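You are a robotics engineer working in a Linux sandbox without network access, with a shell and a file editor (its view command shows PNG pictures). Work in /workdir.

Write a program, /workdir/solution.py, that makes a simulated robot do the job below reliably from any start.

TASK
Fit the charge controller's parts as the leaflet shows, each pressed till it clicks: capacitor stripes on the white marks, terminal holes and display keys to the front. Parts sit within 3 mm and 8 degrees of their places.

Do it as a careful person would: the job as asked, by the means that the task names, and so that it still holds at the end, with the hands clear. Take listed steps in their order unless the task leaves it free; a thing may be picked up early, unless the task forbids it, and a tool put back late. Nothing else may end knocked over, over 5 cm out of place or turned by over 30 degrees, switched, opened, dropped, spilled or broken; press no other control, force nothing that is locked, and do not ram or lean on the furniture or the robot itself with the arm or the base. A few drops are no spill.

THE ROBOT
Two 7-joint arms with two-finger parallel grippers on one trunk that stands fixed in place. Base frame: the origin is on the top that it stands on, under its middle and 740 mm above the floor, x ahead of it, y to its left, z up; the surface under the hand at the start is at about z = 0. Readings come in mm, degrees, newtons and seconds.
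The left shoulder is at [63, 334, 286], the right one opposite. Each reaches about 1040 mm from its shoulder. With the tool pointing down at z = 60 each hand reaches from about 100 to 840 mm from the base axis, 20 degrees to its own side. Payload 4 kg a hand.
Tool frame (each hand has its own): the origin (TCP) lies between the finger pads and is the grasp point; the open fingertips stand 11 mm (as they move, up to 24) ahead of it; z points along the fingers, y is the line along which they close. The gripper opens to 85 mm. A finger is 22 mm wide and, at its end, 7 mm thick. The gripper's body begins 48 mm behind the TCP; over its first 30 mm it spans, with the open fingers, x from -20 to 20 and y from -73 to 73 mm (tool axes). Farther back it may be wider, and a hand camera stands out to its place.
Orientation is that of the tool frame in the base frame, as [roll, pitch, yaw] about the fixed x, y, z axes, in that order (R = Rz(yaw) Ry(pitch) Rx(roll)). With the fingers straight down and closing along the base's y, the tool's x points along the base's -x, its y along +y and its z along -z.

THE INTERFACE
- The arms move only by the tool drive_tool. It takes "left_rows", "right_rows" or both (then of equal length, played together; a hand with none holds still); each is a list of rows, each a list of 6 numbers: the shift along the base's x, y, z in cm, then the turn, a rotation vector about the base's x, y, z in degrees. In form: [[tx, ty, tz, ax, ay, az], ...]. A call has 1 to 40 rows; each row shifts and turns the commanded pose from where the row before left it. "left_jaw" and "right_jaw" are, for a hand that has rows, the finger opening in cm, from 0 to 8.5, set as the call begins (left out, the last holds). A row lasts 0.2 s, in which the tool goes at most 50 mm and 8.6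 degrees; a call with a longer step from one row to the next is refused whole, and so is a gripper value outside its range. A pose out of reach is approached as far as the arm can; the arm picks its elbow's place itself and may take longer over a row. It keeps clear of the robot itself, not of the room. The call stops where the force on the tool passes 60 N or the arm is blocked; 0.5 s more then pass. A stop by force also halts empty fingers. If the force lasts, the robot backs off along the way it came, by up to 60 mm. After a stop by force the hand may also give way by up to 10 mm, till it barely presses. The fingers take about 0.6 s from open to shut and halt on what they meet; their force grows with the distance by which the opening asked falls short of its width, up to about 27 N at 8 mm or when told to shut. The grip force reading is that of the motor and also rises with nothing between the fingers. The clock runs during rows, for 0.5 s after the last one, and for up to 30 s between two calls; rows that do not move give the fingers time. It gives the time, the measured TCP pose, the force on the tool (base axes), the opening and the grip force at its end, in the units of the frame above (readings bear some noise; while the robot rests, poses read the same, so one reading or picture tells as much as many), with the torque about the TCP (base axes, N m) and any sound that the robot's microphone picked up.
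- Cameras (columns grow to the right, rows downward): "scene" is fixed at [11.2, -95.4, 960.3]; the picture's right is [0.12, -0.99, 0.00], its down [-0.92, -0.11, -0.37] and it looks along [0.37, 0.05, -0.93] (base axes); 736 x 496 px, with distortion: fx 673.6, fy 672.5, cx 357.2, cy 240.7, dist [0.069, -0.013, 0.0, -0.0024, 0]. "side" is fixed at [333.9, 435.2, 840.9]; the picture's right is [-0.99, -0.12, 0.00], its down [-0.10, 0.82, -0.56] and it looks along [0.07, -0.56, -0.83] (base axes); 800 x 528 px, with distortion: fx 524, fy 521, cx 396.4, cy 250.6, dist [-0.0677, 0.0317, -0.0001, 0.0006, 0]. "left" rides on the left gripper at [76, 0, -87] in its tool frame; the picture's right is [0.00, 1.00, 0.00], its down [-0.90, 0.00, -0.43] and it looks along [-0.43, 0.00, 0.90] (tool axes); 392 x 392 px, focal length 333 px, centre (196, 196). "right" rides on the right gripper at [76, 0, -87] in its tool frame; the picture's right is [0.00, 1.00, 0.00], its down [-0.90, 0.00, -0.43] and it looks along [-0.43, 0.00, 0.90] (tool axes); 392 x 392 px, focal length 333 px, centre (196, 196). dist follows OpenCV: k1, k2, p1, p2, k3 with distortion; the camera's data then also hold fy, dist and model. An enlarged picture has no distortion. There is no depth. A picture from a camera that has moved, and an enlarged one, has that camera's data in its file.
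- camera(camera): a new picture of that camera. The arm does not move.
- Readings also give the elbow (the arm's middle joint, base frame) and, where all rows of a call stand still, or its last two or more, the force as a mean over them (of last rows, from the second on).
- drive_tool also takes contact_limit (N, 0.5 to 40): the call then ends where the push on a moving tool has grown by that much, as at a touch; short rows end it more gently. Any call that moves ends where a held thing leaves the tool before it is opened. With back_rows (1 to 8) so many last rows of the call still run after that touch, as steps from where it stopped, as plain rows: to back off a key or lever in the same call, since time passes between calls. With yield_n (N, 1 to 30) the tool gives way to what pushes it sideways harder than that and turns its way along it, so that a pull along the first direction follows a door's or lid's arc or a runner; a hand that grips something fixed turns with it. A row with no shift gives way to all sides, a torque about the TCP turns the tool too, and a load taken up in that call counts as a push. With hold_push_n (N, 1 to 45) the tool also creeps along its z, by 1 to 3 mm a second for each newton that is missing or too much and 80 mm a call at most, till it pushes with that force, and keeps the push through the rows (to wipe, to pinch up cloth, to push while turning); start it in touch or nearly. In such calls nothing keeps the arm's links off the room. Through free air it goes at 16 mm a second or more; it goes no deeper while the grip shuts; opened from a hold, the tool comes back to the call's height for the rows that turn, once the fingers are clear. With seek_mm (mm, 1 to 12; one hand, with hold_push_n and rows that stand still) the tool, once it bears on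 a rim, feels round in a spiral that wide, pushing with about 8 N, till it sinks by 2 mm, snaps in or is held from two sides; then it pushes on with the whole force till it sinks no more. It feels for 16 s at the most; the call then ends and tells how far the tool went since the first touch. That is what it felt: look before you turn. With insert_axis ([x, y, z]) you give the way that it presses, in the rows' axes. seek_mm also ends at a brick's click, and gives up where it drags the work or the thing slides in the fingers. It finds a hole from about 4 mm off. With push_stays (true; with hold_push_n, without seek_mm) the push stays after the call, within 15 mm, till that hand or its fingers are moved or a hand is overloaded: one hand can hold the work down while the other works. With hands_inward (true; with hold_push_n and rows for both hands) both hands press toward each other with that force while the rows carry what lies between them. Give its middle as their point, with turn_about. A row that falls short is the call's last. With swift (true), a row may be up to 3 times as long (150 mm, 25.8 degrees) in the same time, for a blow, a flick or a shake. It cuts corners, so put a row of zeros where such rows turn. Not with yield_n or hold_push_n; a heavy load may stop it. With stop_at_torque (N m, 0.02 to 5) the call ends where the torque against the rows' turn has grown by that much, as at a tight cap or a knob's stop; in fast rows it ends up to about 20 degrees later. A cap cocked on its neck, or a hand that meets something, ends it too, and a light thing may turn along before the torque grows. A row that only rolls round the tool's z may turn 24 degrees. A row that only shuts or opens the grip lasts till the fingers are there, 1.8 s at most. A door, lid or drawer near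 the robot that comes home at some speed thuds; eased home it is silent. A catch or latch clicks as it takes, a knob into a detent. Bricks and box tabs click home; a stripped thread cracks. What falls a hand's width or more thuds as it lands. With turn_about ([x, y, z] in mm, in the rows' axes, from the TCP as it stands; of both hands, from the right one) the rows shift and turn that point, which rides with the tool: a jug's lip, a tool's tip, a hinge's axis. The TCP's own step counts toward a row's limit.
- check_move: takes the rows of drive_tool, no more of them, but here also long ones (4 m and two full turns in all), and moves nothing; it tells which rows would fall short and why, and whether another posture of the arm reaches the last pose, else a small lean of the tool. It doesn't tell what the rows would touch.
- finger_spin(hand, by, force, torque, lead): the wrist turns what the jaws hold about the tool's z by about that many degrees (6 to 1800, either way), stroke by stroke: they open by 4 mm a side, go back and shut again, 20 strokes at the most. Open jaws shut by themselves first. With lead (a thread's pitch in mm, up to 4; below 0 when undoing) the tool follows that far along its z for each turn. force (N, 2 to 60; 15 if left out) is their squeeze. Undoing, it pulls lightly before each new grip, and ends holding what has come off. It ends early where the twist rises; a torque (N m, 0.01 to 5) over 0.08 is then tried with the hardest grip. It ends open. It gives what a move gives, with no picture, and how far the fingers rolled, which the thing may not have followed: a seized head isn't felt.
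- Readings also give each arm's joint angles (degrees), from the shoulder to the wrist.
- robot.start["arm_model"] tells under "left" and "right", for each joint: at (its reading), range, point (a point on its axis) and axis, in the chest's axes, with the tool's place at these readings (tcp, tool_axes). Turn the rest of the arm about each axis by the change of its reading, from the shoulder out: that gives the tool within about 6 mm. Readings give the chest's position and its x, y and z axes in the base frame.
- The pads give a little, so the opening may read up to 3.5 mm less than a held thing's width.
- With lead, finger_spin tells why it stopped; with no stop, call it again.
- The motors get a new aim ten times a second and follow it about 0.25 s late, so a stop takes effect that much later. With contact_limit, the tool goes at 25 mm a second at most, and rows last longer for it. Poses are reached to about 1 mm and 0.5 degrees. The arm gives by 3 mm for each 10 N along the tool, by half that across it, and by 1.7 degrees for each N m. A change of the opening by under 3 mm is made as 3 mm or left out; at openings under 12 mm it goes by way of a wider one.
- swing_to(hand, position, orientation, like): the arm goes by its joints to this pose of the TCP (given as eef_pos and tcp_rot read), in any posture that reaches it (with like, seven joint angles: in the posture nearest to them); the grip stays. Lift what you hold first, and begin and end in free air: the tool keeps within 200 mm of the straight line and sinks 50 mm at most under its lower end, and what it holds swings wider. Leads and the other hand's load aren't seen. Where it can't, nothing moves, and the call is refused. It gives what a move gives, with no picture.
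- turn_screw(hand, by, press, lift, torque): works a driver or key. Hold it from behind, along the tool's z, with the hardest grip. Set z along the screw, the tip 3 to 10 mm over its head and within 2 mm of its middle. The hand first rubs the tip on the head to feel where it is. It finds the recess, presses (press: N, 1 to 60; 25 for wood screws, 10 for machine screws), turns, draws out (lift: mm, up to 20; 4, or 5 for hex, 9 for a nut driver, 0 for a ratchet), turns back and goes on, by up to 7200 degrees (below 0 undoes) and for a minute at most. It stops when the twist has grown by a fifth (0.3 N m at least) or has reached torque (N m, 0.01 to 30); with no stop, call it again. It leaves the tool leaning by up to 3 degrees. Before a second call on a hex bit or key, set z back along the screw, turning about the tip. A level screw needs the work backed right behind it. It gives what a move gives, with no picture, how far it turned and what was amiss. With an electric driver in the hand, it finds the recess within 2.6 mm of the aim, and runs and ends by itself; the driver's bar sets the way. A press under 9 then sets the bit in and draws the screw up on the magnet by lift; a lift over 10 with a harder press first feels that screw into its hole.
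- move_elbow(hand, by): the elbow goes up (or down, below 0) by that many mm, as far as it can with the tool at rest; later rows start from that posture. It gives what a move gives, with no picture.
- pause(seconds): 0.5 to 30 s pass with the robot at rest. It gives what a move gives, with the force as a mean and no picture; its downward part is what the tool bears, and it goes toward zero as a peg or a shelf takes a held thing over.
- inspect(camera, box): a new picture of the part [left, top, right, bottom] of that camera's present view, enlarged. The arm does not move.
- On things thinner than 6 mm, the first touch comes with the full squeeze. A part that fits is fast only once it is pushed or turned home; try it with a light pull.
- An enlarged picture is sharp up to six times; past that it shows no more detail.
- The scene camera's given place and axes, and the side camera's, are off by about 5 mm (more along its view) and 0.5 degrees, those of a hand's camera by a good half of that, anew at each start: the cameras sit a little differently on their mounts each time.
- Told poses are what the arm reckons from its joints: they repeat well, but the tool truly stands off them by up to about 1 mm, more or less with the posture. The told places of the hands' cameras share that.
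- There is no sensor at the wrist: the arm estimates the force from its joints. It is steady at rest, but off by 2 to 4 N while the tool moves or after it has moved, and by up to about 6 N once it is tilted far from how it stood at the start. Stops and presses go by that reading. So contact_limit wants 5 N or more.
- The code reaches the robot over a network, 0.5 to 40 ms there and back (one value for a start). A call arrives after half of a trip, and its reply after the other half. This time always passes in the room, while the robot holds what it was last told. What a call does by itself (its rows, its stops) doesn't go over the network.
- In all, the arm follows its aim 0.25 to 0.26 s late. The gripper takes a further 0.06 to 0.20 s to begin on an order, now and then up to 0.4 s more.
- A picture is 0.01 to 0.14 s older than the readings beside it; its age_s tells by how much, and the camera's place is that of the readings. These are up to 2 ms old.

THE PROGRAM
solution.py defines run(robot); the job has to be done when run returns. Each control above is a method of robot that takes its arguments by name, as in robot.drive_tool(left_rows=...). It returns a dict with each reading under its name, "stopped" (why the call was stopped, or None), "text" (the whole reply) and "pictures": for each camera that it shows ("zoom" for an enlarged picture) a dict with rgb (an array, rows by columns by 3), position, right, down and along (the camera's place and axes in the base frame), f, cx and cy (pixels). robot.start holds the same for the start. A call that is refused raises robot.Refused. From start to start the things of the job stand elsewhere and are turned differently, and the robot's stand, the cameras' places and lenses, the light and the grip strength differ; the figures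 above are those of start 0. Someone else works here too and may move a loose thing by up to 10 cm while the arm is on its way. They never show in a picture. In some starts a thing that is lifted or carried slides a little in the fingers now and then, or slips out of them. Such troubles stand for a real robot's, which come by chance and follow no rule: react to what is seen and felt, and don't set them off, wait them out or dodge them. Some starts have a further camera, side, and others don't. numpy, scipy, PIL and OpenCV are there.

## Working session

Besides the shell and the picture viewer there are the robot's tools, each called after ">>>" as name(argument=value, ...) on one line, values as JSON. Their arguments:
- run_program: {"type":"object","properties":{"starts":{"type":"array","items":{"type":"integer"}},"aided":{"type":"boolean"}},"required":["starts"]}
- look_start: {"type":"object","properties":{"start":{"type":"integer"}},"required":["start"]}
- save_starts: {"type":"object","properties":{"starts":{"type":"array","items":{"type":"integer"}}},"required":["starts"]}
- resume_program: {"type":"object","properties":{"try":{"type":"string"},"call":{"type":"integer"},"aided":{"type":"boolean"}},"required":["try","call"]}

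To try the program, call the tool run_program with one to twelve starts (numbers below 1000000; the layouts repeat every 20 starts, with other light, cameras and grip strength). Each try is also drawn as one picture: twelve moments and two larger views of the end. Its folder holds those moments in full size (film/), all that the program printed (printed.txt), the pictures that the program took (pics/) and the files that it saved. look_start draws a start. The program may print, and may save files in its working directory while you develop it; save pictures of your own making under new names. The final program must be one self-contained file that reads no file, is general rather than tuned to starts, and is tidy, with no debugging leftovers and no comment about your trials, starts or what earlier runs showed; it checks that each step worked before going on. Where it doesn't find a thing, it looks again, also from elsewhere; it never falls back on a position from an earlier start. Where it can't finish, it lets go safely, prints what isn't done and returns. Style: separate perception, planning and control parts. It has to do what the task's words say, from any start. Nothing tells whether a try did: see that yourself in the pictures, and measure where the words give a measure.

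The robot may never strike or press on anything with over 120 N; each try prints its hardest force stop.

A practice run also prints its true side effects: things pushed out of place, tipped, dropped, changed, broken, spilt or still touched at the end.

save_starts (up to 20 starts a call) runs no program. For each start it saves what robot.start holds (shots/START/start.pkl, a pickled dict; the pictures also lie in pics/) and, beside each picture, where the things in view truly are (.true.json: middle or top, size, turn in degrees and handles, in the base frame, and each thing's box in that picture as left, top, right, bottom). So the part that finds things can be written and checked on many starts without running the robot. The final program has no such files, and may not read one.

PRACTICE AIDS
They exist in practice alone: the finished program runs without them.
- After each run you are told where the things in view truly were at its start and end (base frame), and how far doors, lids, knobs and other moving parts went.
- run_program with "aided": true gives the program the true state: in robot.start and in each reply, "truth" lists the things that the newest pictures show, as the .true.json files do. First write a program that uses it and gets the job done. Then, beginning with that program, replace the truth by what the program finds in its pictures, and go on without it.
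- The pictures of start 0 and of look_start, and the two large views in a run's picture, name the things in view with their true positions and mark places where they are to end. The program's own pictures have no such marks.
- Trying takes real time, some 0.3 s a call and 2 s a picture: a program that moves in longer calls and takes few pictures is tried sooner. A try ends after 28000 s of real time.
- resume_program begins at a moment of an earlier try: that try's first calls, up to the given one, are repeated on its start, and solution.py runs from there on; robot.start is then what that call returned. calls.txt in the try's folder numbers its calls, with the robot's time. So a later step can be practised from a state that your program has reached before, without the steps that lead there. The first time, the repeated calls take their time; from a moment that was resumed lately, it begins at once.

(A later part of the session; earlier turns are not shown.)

```bash
cd /workdir; cat src/60_job.py
```

```text
class Job:
    """The steps of the work, each checked before the next."""

    STEPS = 45

    def __init__(self, robot):
        self.robot, self.bench = robot, Bench()
        self.arms = {side: Arm(robot, side) for side in REST}
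        self.reach = {side: arm.kinematics for side, arm in self.arms.items()}

    def use(self, side, *places):
        """The arm of that side, once the other is out of its way to these places."""
        arm = self.arms[side]
        other, = (each for each in self.arms.values() if each is not arm)
        clear = [RAISED] if any(is_foreign(arm.kinematics, place) for place in places) else [REST, RAISED]
        if all(length(offset(other.pose, poses[other.side])[:3]) > 10 for poses in clear):
            other.travel(clear[0][other.side])
        return arm

    def around(self, arm, *but):
        """What an arm's camera may have in view, leaving out some things."""
        load = [(arm.load.kind.shape, arm.pose @ arm.held)] if arm.load and arm.load not in but else []
        return self.bench.things(*but) + [arm.fingers()] + load

    # Looking

    def survey(self):
        """Finds the board and the trays, and how the hands' cameras sit."""
        bench, board = self.bench, self.bench.board
        view = View(self.robot.start["pictures"]["scene"])
        bench.ground.note(view)
        for fixture in (board, *bench.trays):
            middle, headings = REGIONS[fixture.name]
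            _, fixture.pose = locate(view, bench.contents(fixture), middle, 200, headings)
        self.sight(self.use(board.side), board, REGIONS[board.name][1])
        for tray in bench.trays:
            arm, views = self.use(tray.side), []
            for look in CALIBRATION_LOOKS:
                views.append(arm.peer(looking_at(board.pose[:3, 3], *look), board.pose[:3, 3], 125))
                bench.ground.note(views[-1])
            correction, seen, support = calibrate(views, board.pose)
            arm.adjust(correction, BOARD_HEIGHT - seen[2, 3])
            board.pose = shift(z=arm.datum) @ seen
            note("cal", arm.side, offset(np.eye(4), arm.correction), seen[:3, 3], heading(board.pose), support)
            self.sight(arm, tray, REGIONS[tray.name][1])

    def sight(self, arm, fixture, headings=None):
        """Looks for a fixture where it was last seen, and failing that from other places."""
        region = REGIONS[fixture.name][0]
        headings = heading(fixture.pose) + span(37.5, 7.5) if headings is None else headings
        middles = [np.r_[fixture.pose[:2, 3], region[2]], *(np.add(region, step) for step in SEARCH_STEPS)]
        for middle in middles:
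            for _ in range(2):
                view = arm.peer(overview(middle, arm.kinematics))
                self.bench.ground.note(view)
                fit = find_fixture(view, self.bench.contents(fixture), middle, 130, headings)
                note("fixture", fixture.name, offset(fixture.pose, fit.pose), fit.support)
                centred = length((fit.pose[:3, 3] - middle)[:2]) < 35
                if centred and fit.support > 0.33:
                    fixture.pose = fit.pose
                    return
                if centred or fit.support < 0.25:
                    break
                middle = np.r_[fit.pose[:2, 3], region[2]]
        raise Setback(f"the {fixture.name} is not to be seen")

    def sight_close(self, arm, fixture):
        """Refines a fixture's pose from just over it. Tells whether it is still there."""
        fit = find_again(arm.look(), fixture, self.around(arm, fixture))
        note("close", fixture.name, offset(fixture.pose, fit.pose), fit.support)
        if fit.support > 0.45:
            fixture.pose = fit.pose
        return fit.support > 0.45

    def sight_load(self, arm):
        """Finds where the part now sits between the fingers."""
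        kind = arm.load.kind
        note("CUR", arm.held)
        view = arm.look(kind.middle(arm.pose @ arm.held), 30)
        fit = find_held(view, kind, arm.held, self.around(arm, arm.load))
        note("hand", offset(view.tool @ arm.held, fit.pose), fit.support)
        if fit.support < 0.3:
            raise Setback("it has turned in the fingers")
        arm.held = inverse(view.tool) @ fit.pose

    def examine(self, part, album, point, least):
        """Looks at a point from several sides. Tells whether the part lies there, and if so notes its pose."""
        arm, bench, relief = self.use(side_of(point)), self.bench, Relief(self.bench)
        views = arm.tour(viewpoints(point, relief, arm.kinematics, 4), point, 48)
        if len(views) > 1:
            credit, pose = find_loose(views, album, point, bench.things(), bench.sites_for(part))
            if credit > least:
                part.settle(relief.rested(part.kind.shape, pose))
        return part.pose is not None

    def scan(self, album, last, near, far):
        """The places where a part may lie, from pictures round its last known place and then of all the bench."""
        tried = []
        for middle, angles, count in hunting_order(last, near, far):
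            arm = self.use(side_of(middle))
            for view in arm.tour([overview(middle, arm.kinematics, angles)]):
                self.bench.ground.note(view)
                for point in sightings(view, album, self.bench, arm.fingers(), last)[:count]:
                    note("sighting", point)
                    if all(length((point - other)[:2]) > 10 for other in tried):
                        tried.append(point)
                        yield point

    def hunt(self, part):
        """Seeks a part, beginning with the site at which it was lost. The board and the trays may have moved too."""
        bench, album = self.bench, Album(part.kind)
        sites = [site for site in bench.sites_for(part) if length((site.pose[:3, 3] - part.last)[:2]) < 10]
        for fixture in sorted((bench.board, *bench.trays), key=lambda each: each.side == side_of(part.last)):
            self.sight(self.use(fixture.side), fixture)
        for least, near, far in HUNTS:
            points = chain((part.kind.middle(site.pose) for site in sites[:1]), self.scan(album, part.last, near, far))
            if any(self.examine(part, album, point, least) for point in points):
                return
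        raise Lost("it is nowhere to be seen")

    def review(self):
        """Looks at each fitted part again. One that isn't seen home in its seat is to be sought."""
        board = self.bench.board
        arm = self.use(board.side)
        arm.peer(looking_at(board.pose[:3, 3], *REVIEW_LOOK))
        if not self.sight_close(arm, board):
            self.sight(arm, board)
            arm.peer(looking_at(board.pose[:3, 3], *REVIEW_LOOK))
        for part in self.bench.parts:
            middle = part.kind.middle(part.pose)
            fit = find_proud(arm.look(middle, 35), part.kind, part.pose, self.around(arm, part))
            note("review", part.kind.name, offset(part.pose, fit.pose), fit.support)
            if fit.support < 0.35 or length(offset(part.pose, fit.pose)[:3]) > 2.5:
                part.lose(middle)

    # Handling

    def pick(self, arm, part, plan):
        """Takes a part up, and notes how it sits between the fingers. If it is only to be laid down, any hold will do."""
        kind, grasp, expected = part.kind, plan.grasp, part.pose
        tool = expected @ grasp.tool
        arm.travel(before(tool), tool)
        arm.move(before(tool), jaw=plan.opening)
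        part.lose(kind.middle(expected))
        views = [arm.look(kind.middle(expected), 35)]
        fit = find_near(views, kind, expected, self.around(arm), 6)
        note("above", offset(expected, fit.pose), fit.support)
        if fit.support < 0.4 or length(offset(expected, fit.pose)[:3]) > 5:
            raise Setback("it is not in its place")
        tool = fit.pose @ grasp.tool
        part.misses += (grasp.held,)
        if not (arm.move(shift(z=35) @ tool, contact_limit=15) and arm.move(tool, step=5, contact_limit=8)):
            raise Setback("the fingers met something")
        views.append(arm.look(kind.middle(fit.pose), 28))
        near = find_near(views[1:], kind, fit.pose, self.around(arm), 1.6)
        pose = find_near(views, kind, fit.pose, self.around(arm), 0).pose
        note("at", offset(fit.pose, pose), near.support)
        if near.support < 0.33:
            raise Setback("it is not between the fingers")
        arm.set_jaw(0)
        anyhow = plan.site is None and arm.opening > 0.8 and Relief(self.bench).admits(tool, 0, plan.opening)
        if abs(arm.opening - grasp.width) > grasp.slack and not anyhow:
            arm.set_jaw(plan.opening)
            raise Setback("the fingers did not get hold of it")
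        arm.load, arm.held, arm.width = part, squeezed(kind, inverse(views[-1].tool) @ pose), arm.opening
        part.clicked = False
        arm.move(shift(z=kind.lead + 4) @ arm.aim, step=4, rest=0)
        part.misses = ()

    def feel(self, arm, site, tool):
        """Lowers the held part onto a site and stirs it there. Tells whether it has gone in."""
        kind = arm.load.kind
        arm.move(shift(z=kind.lead + 2.5) @ tool, step=5)
        arm.move(shift(z=-3) @ tool, step=2, rest=0, contact_limit=6)
        note("touch", offset(site.pose, arm.pose @ arm.held))
        loop = [beside(tool, *step) for step in STIR]
        for force, targets in ((10, ()), (11, loop), (16, loop)):
            if arm.clicked or arm.height_over(site) < kind.entered:
                return True
            if force < 15 or kind.stiff or arm.height_over(site) < kind.lead - 1:
                arm.push(force, *targets)
                note("rim", force, arm.height_over(site))
        return arm.clicked or arm.height_over(site) < kind.entered

    def enter(self, arm, site):
        """Brings the held part to a seat or a slot, and tries there till it goes in."""
        arm.travel(*[site.pose @ inverse(arm.held)] * 2)
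        arm.clicked = False
        for attempt, feeler in enumerate(FEELERS):
            arm.move(shift(z=arm.load.kind.lead + 10) @ site.pose @ inverse(arm.held), step=5 if attempt else 40)
            if self.sight_close(arm, site.fixture):
                self.sight_load(arm)
                if self.feel(arm, site, beside(site.pose @ inverse(arm.held), *feeler)):
                    return
            else:
                self.sight(arm, site.fixture)
                arm.travel(*[site.pose @ inverse(arm.held)] * 2)
        raise Setback("it does not go in")

    def insert(self, arm, site):
        """Sets the held part in a site. In its seat it is pressed, as far as the grip bears it, till it clicks."""
        part = arm.load
        self.enter(arm, site)
        part.site = site
        for force in (15, 19, 23, 26) if part.seated else (8,):
            if not arm.clicked and arm.height_over(site) > -1.5:
                arm.push(force)
                note("push", force, arm.height_over(site), arm.clicked)
        part.clicked = arm.clicked and part.seated
        arm.release()

    def lay(self, arm, goal):
        """Lays the held part down on the table. It may roll or tip, so it is to be sought there."""
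        part, tool = arm.load, goal @ inverse(arm.held)
        arm.travel(tool, tool)
        if arm.move(shift(z=15) @ tool, contact_limit=15):
            arm.move(shift(z=-4) @ tool, step=2, rest=0, contact_limit=5)
        note("laid", (arm.pose @ arm.held)[2, 3] - goal[2, 3])
        part.lose(part.kind.middle(goal))
        arm.release()

    def press(self, part):
        """Presses on the top of a part that stands in its seat, till it clicks."""
        kind, seat = part.kind, part.site
        plan = Planner(self.bench, part, self.reach).press()
        if plan is None:
            raise Setback("there is no room to press on it")
        arm, tool = self.use(plan[0]), plan[1]
        arm.travel(before(tool), tool)
        arm.move(before(tool), jaw=0)
        fit = find_proud(arm.look(kind.middle(seat.pose), 35), kind, seat.pose, self.around(arm, part))
        note("seated", offset(seat.pose, fit.pose), fit.support)
        if fit.support < 0.4:
            part.lose(kind.middle(seat.pose))
            raise Setback("it does not stand in its seat")
        arm.clicked = False
        arm.move(shift(z=kind.lead + 4) @ tool)
        arm.move(shift(z=-3) @ tool, step=2, rest=0, contact_limit=6)
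        for force in (15, 22, 29, 36):
            if not arm.clicked:
                arm.push(force)
                note("push", force, arm.pose[2, 3] - tool[2, 3], arm.clicked)
        part.clicked = arm.clicked
        arm.move(shift(z=25) @ arm.aim, step=10)

    def empty_hands(self):
        for arm in self.arms.values():
            if arm.load:
                planner = Planner(self.bench, arm.load, self.reach)
                self.lay(arm, planner.riddance(arm.side, arm.pose, arm.held, arm.width))

    # The order of the work

    def advance(self, part):
        """Takes the next step towards fitting a part."""
        self.empty_hands()
        if part.pose is None:
            return self.hunt(part)
        if part.seated:
            return self.press(part)
        plan = Planner(self.bench, part, self.reach).next_move()
        if plan is None:
            part.misses = ()
            part.lose(part.kind.middle(part.pose))
            raise Setback("there is no way to take it up")
        arm = self.use(plan.side, part.pose[:3, 3], plan.goal[:3, 3])
        note("plan", plan.site and plan.site.fixture.name, arm.side, 180 - lean(part.pose @ plan.grasp.tool), 180 - lean(plan.goal @ inverse(plan.grasp.held)), plan.grasp.width, plan.opening, plan.goal[:3, 3])
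        self.pick(arm, part, plan)
        if plan.site:
            self.insert(arm, plan.site)
        else:
            self.lay(arm, plan.goal)

    def fit(self, part):
        note("=====", part.kind.name)
        for _ in range(self.STEPS):
            try:
                self.advance(part)
            except Setback as setback:
                note("TROUBLE", setback)
                print(f"{part.kind.name}: {setback}")
            if part.fitted:
                return
        raise Lost("it could not be fitted")

    def work(self):
        self.survey()
        for _ in range(3):
            for part in self.bench.parts:
                if not part.fitted:
                    self.fit(part)
            self.review()
            if all(part.fitted for part in self.bench.parts):
                return

    def withdraw(self):
        """Lets go of anything held and takes both hands clear."""
        with suppress(Setback):
            self.empty_hands()
        for arm in sorted(self.arms.values(), key=lambda each: each.pose[2, 3]):
            with suppress(Setback):
                arm.travel(REST[arm.side])


def run(robot):
    job = Job(robot)
    try:
        job.work()
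    except (Setback, Lost) as trouble:
        print(f"Stopped: {trouble}.")
    job.withdraw()
    left = [part.kind.name for part in job.bench.parts if not part.fitted]
    print(f"Not fitted: {', '.join(left)}." if left else "All parts are fitted.")
```

```bash
cd /workdir; cat src/50_arm.py src/41_kin.py src/40_plan.py
```

```text
# ==========================================================================
# Control
# ==========================================================================

class Setback(Exception):
    """A step didn't work."""


class Unreachable(Setback):
    """An arm can't get to a pose."""


class Lost(Exception):
    """A part can't be fitted."""


class Arm:
    """One arm with its gripper and its camera.

    The tool's told position is steadily a little off the one that its
    camera's place implies. All poses here are those of the camera.
    """

    def __init__(self, robot, side):
        self.robot, self.side, self.reply = robot, side, robot.start
        self.lens = robot.start["pictures"][side]
        self.kinematics = Kinematics(robot.start["arm_model"][side], np.array(robot.start["chest position"]))
        self.correction, self.datum, self.clicked = np.eye(4), 0.0, False
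        self.load, self.held, self.width = None, np.eye(4), 0.0
        self.pose = self.aim = View(self.lens).tool
        self.bias = self.pose[:3, 3] - self.reading("eef_pos")

    def reading(self, name):
        return np.array(self.reply[f"{self.side}_{name}"], float)

    @property
    def opening(self):
        return float(self.reading("opening"))

    def fingers(self):
        return gripper_shape(self.opening), self.pose

    def height_over(self, site):
        """How far the load stands over a site."""
        return (self.pose @ self.held)[2, 3] - site.pose[2, 3]

    def adjust(self, correction, datum):
        """Takes on how its camera truly sits, and by how much its heights read too low."""
        self.correction, self.datum, self.bias = correction, datum, self.bias + datum * UP
        self.pose, self.aim = shift(z=datum) @ self.pose, shift(z=datum) @ self.aim

    def take(self, reply):
        """Notes what a move reports. Tells whether it ran to its end."""
        self.reply = reply
        self.pose = shift(*self.reading("eef_pos") + self.bias)
        self.pose[:3, :3] = Rotation.from_euler("xyz", self.reading("tcp_rot"), degrees=True).as_matrix()
        self.clicked |= any(sound in str(reply.get("heard")) for sound in ("snap", "click"))
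        if self.load and self.opening < 0.4 * self.width:
            self.load.lose(self.pose[:3, 3] * (1, 1, 0))
            self.load, self.aim = None, self.pose
            raise Setback("it slipped out of the fingers")
        return not reply["stopped"]

    def drive(self, rows, jaw=None, **options):
        options[f"{self.side}_rows"] = [[float(value) for value in row] for row in rows]
        if jaw is not None:
            options[f"{self.side}_jaw"] = float(np.clip(jaw, 0, 85)) / 10
        return self.take(self.robot.drive_tool(**options))

    def move(self, *targets, jaw=None, step=40.0, rest=2, **options):
        """Goes straight through the targets. Tells whether it got to the last one."""
        poses = [self.aim]
        for target in targets:
            poses += path(poses[-1], target, step)
        rows = [np.r_[(b[:3, 3] - a[:3, 3]) / 10, rotation_vector(b @ inverse(a))] for a, b in zip(poses, poses[1:])]
        rows += [np.zeros(6)] * rest
        ended = all(self.drive(rows[first:first + 40], jaw, **options) for first in range(0, len(rows), 40))
        return self.arrive(targets[-1], ended)

    def arrive(self, target, ended):
        miss = offset(self.pose, target)
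        there = ended and length(miss[:3]) < 3.0 and length(miss[3:]) < 1.5
        self.aim = target if there else self.pose
        return there

    def swing(self, target, angles):
        """Goes by the joints to a pose, in the posture nearest to these angles. Tells whether the arm would."""
        if not self.kinematics.stays_in(self.reading("joint angles"), angles):
            note("OUTSIDE", self.reading("joint angles"), angles)
            return False
        turns = Rotation.from_matrix(target[:3, :3]).as_euler("xyz", degrees=True)
        try:
            reply = self.robot.swing_to(hand=self.side, position=(target[:3, 3] - self.bias).tolist(),
                                        orientation=turns.tolist(), like=angles.tolist())
        except self.robot.Refused as why:
            note("REFUSED", self.reading("joint angles"), angles, str(why)[:300])
            return False
        self.arrive(target, self.take(reply))
        if reply["stopped"]:
            self.kinematics.barred.append(angles)
            raise Setback("the arm was stopped on its way")
        return True

    def rise(self, height):
        if self.aim[2, 3] < height - 3:
            self.move(raised(self.aim, height), rest=1)
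            if self.pose[2, 3] < TRAVEL_HEIGHT - 15:
                raise Setback("the arm was stopped on its way up")

    def cross(self, target, goal):
        """Swings to a pose and posture, in stages where the way is long. Tells whether it got there."""
        for _ in range(8):
            now = self.reading("joint angles")
            stages = int(np.sqrt(self.kinematics.bulge(now, goal))) + 1
            if stages == 1 and self.swing(target, goal):
                return True
            if not any(self.swing(*point) for point in self.kinematics.waypoints(now, goal, 1 / max(stages, 2))):
                self.move(shift(*unit(target[:3, 3] + 100 * UP - self.aim[:3, 3]) * 60) @ self.aim)
        return False

    def travel(self, target, *later):
        """Goes up, and across to over the target, in a posture that also suits the poses that come later.

        A wide swing is made high up, over everything on the bench.
        """
        above = raised(target, TRAVEL_HEIGHT)
        for _ in range(2):
            _, goal = self.kinematics.posture(above, *later)
            if goal is None:
                break
            self.rise(TRAVEL_HEIGHT)
            if self.kinematics.bulge(self.reading("joint angles"), goal) > 2.5:
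                self.rise(SAFE_HEIGHT)
                self.cross(*self.kinematics.aloft(goal))
            if self.cross(above, goal):
                return
            self.kinematics.barred.append(goal)
        raise Unreachable("the arm finds no way there")

    def push(self, force, *targets):
        """Presses straight down with that force, and meanwhile passes over the targets."""
        steps = np.diff([pose[:2, 3] for pose in (self.pose, *targets)], axis=0) / 10
        self.drive([(x, y, 0, 0, 0, 0) for x, y in steps] + [np.zeros(6)] * 4, hold_push_n=force, insert_axis=[0, 0, -1])
        self.aim = self.pose

    def set_jaw(self, opening):
        self.drive([np.zeros(6)] * 3, opening)

    def release(self):
        """Lets go of the load and draws back."""
        self.load = None
        self.set_jaw(self.opening + 5)
        self.move(shift(z=25) @ self.aim, step=10, rest=0)

    def peer(self, tool, *zoom):
        """Takes a picture from a pose, with empty fingers well apart."""
        self.travel(tool)
        if not self.load and self.opening < 80:
            self.set_jaw(85)
        return self.look(*zoom)

    def tour(self, tools, *zoom):
        """Pictures from those of the poses that the arm gets to."""
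        views = []
        for tool in tools:
            with suppress(Unreachable):
                views.append(self.peer(tool, *zoom))
        return views

    def look(self, point=None, radius=None):
        """A picture of the hand's camera; with a point, enlarged to the ball of that radius round it."""
        if point is None:
            reply = self.robot.camera(camera=self.side)
        else:
            size, focal = self.lens["rgb"].shape[0], self.lens["f"]
            local = carry(inverse(self.pose @ CAMERA_MOUNT @ self.correction), point)
            half = int(np.clip(radius * focal / local[2], size / 12 + 1, size / 2))
            middle = np.clip(local[:2] / local[2] * focal + (self.lens["cx"], self.lens["cy"]), half, size - half)
            left, top = (int(value) - half for value in middle)
            reply = self.robot.inspect(camera=self.side, box=[left, top, left + 2 * half, top + 2 * half])
        picture, = reply["pictures"].values()
        view = View(picture, self.correction, self.datum)
        self.bias += 0.25 * (view.tool[:3, 3] - self.reading("eef_pos") - self.bias)
        self.pose = view.tool
        return view

def bends(matrix):
    """The two sets of turns about z, y and z that make up a rotation."""
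    bend = np.degrees(np.arccos(np.clip(matrix[2, 2], -1, 1)))
    first = np.degrees(np.arctan2(matrix[1, 2], matrix[0, 2]))
    last = heading(inverse(turn(z=first) @ turn(y=bend)) @ matrix)
    return np.array([first, bend, last]), wrapped(np.array([first + 180, -bend, last + 180]))


class Kinematics:
    """An arm's joints: where they put the tool, and which posture suits a pose of the tool.

    Postures to which the robot has found no way are barred.
    """

    MARGINS = np.array([30, 15, 30, 2.5, 30, 10, 20])
    SHOULDER_ROOM = 168.0

    def __init__(self, model, chest):
        self.angles, self.ranges = np.array(model["at"]), np.array(model["range"])
        self.points, self.axes = np.array(model["point"]) + chest, np.array(model["axis"])
        self.tool = shift(*np.array(model["tcp"]) + chest)
        self.tool[:3, :3] = np.array(model["tool_axes"]).T
        links = self.links(np.zeros(7))
        joints = [carry(links[i], self.points[i]) for i in (1, 3, 5)] + [self.pose(np.zeros(7))[:3, 3]]
        self.shoulder, (self.upper, self.fore, self.hand) = joints[0], length(np.diff(joints, axis=0))
        self.senses = np.array([np.sign((link[:3, :3] @ axis).sum()) for link, axis in zip(links, self.axes)])
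        self.barred = []

    def links(self, angles):
        links = [np.eye(4)]
        for point, axis, change in zip(self.points, self.axes, angles - self.angles):
            links.append(links[-1] @ shift(*point) @ turn(*axis * change) @ shift(*-point))
        return links

    def pose(self, angles):
        return self.links(angles)[7] @ self.tool

    def outboard(self, elbow, wrist, tool):
        """How far the arm stands out over the bench's far edge or its sides, where walls may be."""
        hand = carry(tool, [CAMERA_MOUNT[:3, 3], (0, 55, -50), (0, -55, -50), (0, 0, 0)])
        radii = np.array([75, 60, 40, 20, 20, 25])
        return (np.abs(np.r_[[elbow, wrist], hand][:, :2]) + radii[:, None] - BENCH_EDGES).max()

    def stays_in(self, start, end):
        """Whether the arm keeps over the bench as the joints go from one posture to the other."""
        excess = []
        for share in np.linspace(0, 1, 9):
            links = self.links(start + (end - start) * share)
            excess.append(self.outboard(*(carry(links[i], self.points[i]) for i in (3, 5)), links[7] @ self.tool))
        return max(excess) < max(excess[0], 0.0) + 8

    def is_cramped(self, elbow, wrist, tool):
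        """Whether the arm would come too near the trunk or its own shoulder, or reach too far across the trunk."""
        hand = carry(tool, [CAMERA_MOUNT[:3, 3] * 0.5, CAMERA_MOUNT[:3, 3], (0, 0, 0), (0, 0, -100)])
        ahead, out = (np.array([elbow, wrist, hand[0]])[:, :2] * (1, np.sign(self.shoulder[1]))).T
        return (out[0] < 15 or out[1] < -240 or ((ahead[1:] < (140, 130)) & (out[1:] < 200)).any() or
                length(hand - self.shoulder).min() < self.SHOULDER_ROOM)

    def solve(self, tool, swivel):
        """The strain and the joint angles for a tool pose, the elbow turned by `swivel` from its highest place."""
        wrist = carry(tool, (0, 0, -self.hand))
        reach, way = length(wrist - self.shoulder), unit(wrist - self.shoulder)
        along = (reach ** 2 + self.upper ** 2 - self.fore ** 2) / (2 * reach)
        if reach > self.upper + self.fore - 8 or along >= self.upper:
            return np.inf, None
        hinge = turn(*way * swivel)[:3, :3] @ unit(np.cross(UP, way))
        upper = (way * along + np.cross(way, hinge) * np.sqrt(self.upper ** 2 - along ** 2)) / self.upper
        elbow = self.shoulder + upper * self.upper
        outboard = self.outboard(elbow, wrist, tool)
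        if outboard > 0 or self.is_cramped(elbow, wrist, tool):
            return np.inf, None
        frame = np.eye(4)
        frame[:3, :3] = np.c_[np.cross(hinge, upper), hinge, upper]
        fold = np.degrees(np.arccos(np.clip(upper @ unit(wrist - elbow), -1, 1)))
        first = min(bends(frame), key=lambda a: abs(a[0]) + abs(a[2]))
        last = min(bends(inverse(frame @ turn(y=fold)) @ tool @ turn(z=180)), key=lambda a: abs(a[0]) + 90 * (a[1] < 0))
        angles = np.r_[first, fold, last] * self.senses
        if (np.abs(angles - self.ranges.mean(axis=1)) > np.ptp(self.ranges, axis=1) / 2 - self.MARGINS).any():
            return np.inf, None
        if any(np.abs(angles - other).max() < 10 for other in self.barred):
            return np.inf, None
        strain = (swivel / 25) ** 2 + ((angles[[2, 4, 6]] / (90, 90, 120)) ** 2).sum()
        return strain + (max(outboard + 30, 0) / 10) ** 2, angles

    def posture(self, *tools):
        """The least strain with which the arm takes all these poses, and its joint angles for the first."""
        best = np.inf, None
        for swivel in sorted(span(45, 15), key=abs):
            if (swivel / 25) ** 2 < best[0] and self.solve(tools[-1], swivel)[0] < best[0]:
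                strains, angles = zip(*(self.solve(tool, swivel) for tool in tools))
                if max(strains) < best[0]:
                    best = max(strains), angles[0]
        return best

    def bulge(self, start, end):
        """How far the tool leaves the straight line as the joints go from one posture to the other; 1 is harmless."""
        places = np.array([self.pose(start + (end - start) * share)[:3, 3] for share in np.linspace(0, 1, 9)])
        gone = (places - places[0])[:, :2]
        along = np.clip(gone @ gone[-1] / max(gone[-1] @ gone[-1], 1.0), 0, 1)
        aside = length(gone - np.outer(along, gone[-1])).max()
        dip = min(places[0, 2], places[-1, 2]) - places[:, 2].min()
        return max(aside / 35, dip / 15)

    def aloft(self, angles):
        """The pose and the joint angles at which the arm, bent like that, is lifted well up from its shoulder."""
        for lift in range(0, 41, 5):
            lifted = angles - lift * self.senses * np.eye(7)[1]
            if self.pose(lifted)[2, 3] > SAFE_HEIGHT - 20:
                break
        return self.pose(lifted), lifted

    def waypoints(self, start, end, share):
        """Poses with their joint angles, that share of the way: on the straight line, and where the joints lead.

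        The farther a pose lies off the line, the higher it is, for tall things may stand there.
        """
        angles = start + (end - start) * share
        swung = self.pose(angles)
        place = raised(self.pose(start) * (1 - share) + self.pose(end) * share, TRAVEL_HEIGHT + 15)[:3, 3]
        straight = shift(*place - swung[:3, 3]) @ swung
        _, posture = self.posture(straight)
        if posture is not None and length(posture - angles) < min(0.6 * length(start - angles), 90):
            yield straight, posture
        yield raised(swung, min(place[2] + length((swung[:3, 3] - place)[:2]), SAFE_HEIGHT)), angles



# ==========================================================================
# Planning
# ==========================================================================

def tool_pose(position, angle, pitch=0.0):
    """Fingers down, the tool's x (the camera's side) towards `angle`; at a pitch of 25 the camera looks straight down."""
    return shift(*position) @ turn(z=angle) @ turn(x=180) @ turn(y=pitch)


def looking_at(point, distance, angle, pitch=0.0):
    """The tool's pose at which its camera has `point` in the middle of the picture."""
    camera = tool_pose((0, 0, 0), angle, pitch) @ CAMERA_MOUNT
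    return tool_pose(np.asarray(point) - carry(camera, (0, 0, distance)), angle, pitch)


def path(start, end, step):
    """Poses along the straight way from one to the other."""
    way = offset(start, end)
    count = int(np.ceil(max(length(way[:3]) / step, length(way[3:]) / 8.0, 1)))
    return [start @ nudge(way * part / count) for part in range(1, count + 1)]


def raised(pose, height):
    """The pose, lifted to that height if it is lower."""
    return shift(z=max(height - pose[2, 3], 0.0)) @ pose


REST = {"left": tool_pose((300, 320, 220), 270), "right": tool_pose((300, -350, 220), 270)}
RAISED = {"left": tool_pose((412, 329, 660), 360, 40), "right": tool_pose((412, -329, 660), 360, 40)}
CALIBRATION_LOOKS = ((260, 270, 25), (210, 270, -5), (240, 360, 10), (210, 450, 0), (260, 450, 25))
REVIEW_LOOK = (240, 270, 0)
TRAVEL_HEIGHT, SAFE_HEIGHT = 125.0, 340.0
PITCHES = range(-30, 71, 5)

# Where on the bench each fixture is sought, at which headings, and the steps from there to further viewpoints.
REGIONS = {"board": ((330, -50, BOARD_HEIGHT), np.arange(-150, -29, 7.5)),
           "left tray": ((330, 190, TRAY_HEIGHT), np.arange(-180, 1, 7.5)),
           "right tray": ((330, -290, TRAY_HEIGHT), np.arange(-180, 1, 7.5))}
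SEARCH_STEPS = ((0, 0, 0), (100, 0, 0), (-100, 0, 0), (0, 90, 0), (0, -90, 0))

# The rounds of the search for a lost part: how credible a find must be, and how many sightings are followed up near
# its last known place and in each picture of the rest of the bench.
HUNTS = ((0.7, 3, 2), (0.58, 12, 5))

# Where a part that meets a rim is tried, across and along the line on which the fingers close.
FEELERS = ((0, 0), (0, 0), (1.1, 0), (-1.1, 0), (0, 0.7), (0, -0.7), (2.2, 0), (-2.2, 0))

# The small loop in which it is stirred there, under a light push.
STIR = [(0.6 * np.cos(angle), 0.4 * np.sin(angle)) for angle in np.radians(np.arange(0, 721, 60))] + [(0, 0)]


def beside(tool, across, along):
    """A pose of the tool, shifted level across and along the line on which the fingers close."""
    return shift(*np.cross(tool[:3, 1], UP) * across + tool[:3, 1] * along) @ tool


def hunting_order(last, near, far):
    """Where to look for a lost part, at which headings of the hand, and how many sightings to follow up there."""
    places = sorted((np.array([x, y, 0.0]) for x in (190, 340, 500) for y in (210, -50, -310)),
                    key=lambda place: length(place - last))
    for middles, count in (([last], near), (places, far)):
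        for middle, angles in product(middles, ((270, 315), (405, 450))):
            yield middle, angles, count


def side_of(place):
    return "left" if place[1] > -60 else "right"


def overview(point, arm, angles=(270, 315, 360, 405, 450)):
    """A pose from which an arm's camera looks down on the point and a good way round it."""
    poses = [looking_at(point, 340, angle, pitch) for pitch in (20, 5) for angle in angles]
    return min(poses, key=lambda pose: arm.posture(pose)[0] + 0.3 * lean(pose))


def squeezed(kind, held):
    """A part's pose in the tool's frame once the pads have centred it and laid it flat."""
    middle, line = kind.middle(held), held[1, :3]
    if kind.round and abs(line[2]) < 0.72:
        face = unit(line * (1, 1, 0))
    else:
        face = np.sign(line) * (np.abs(line) == np.abs(line).max())
    swing = np.cross(held[:3, :3] @ unit(face), (0, 1, 0))
    return shift(*middle * (1, 0, 1)) @ turn(*unit(swing) * np.degrees(np.arcsin(length(swing)))) @ shift(*-middle) @ held
```

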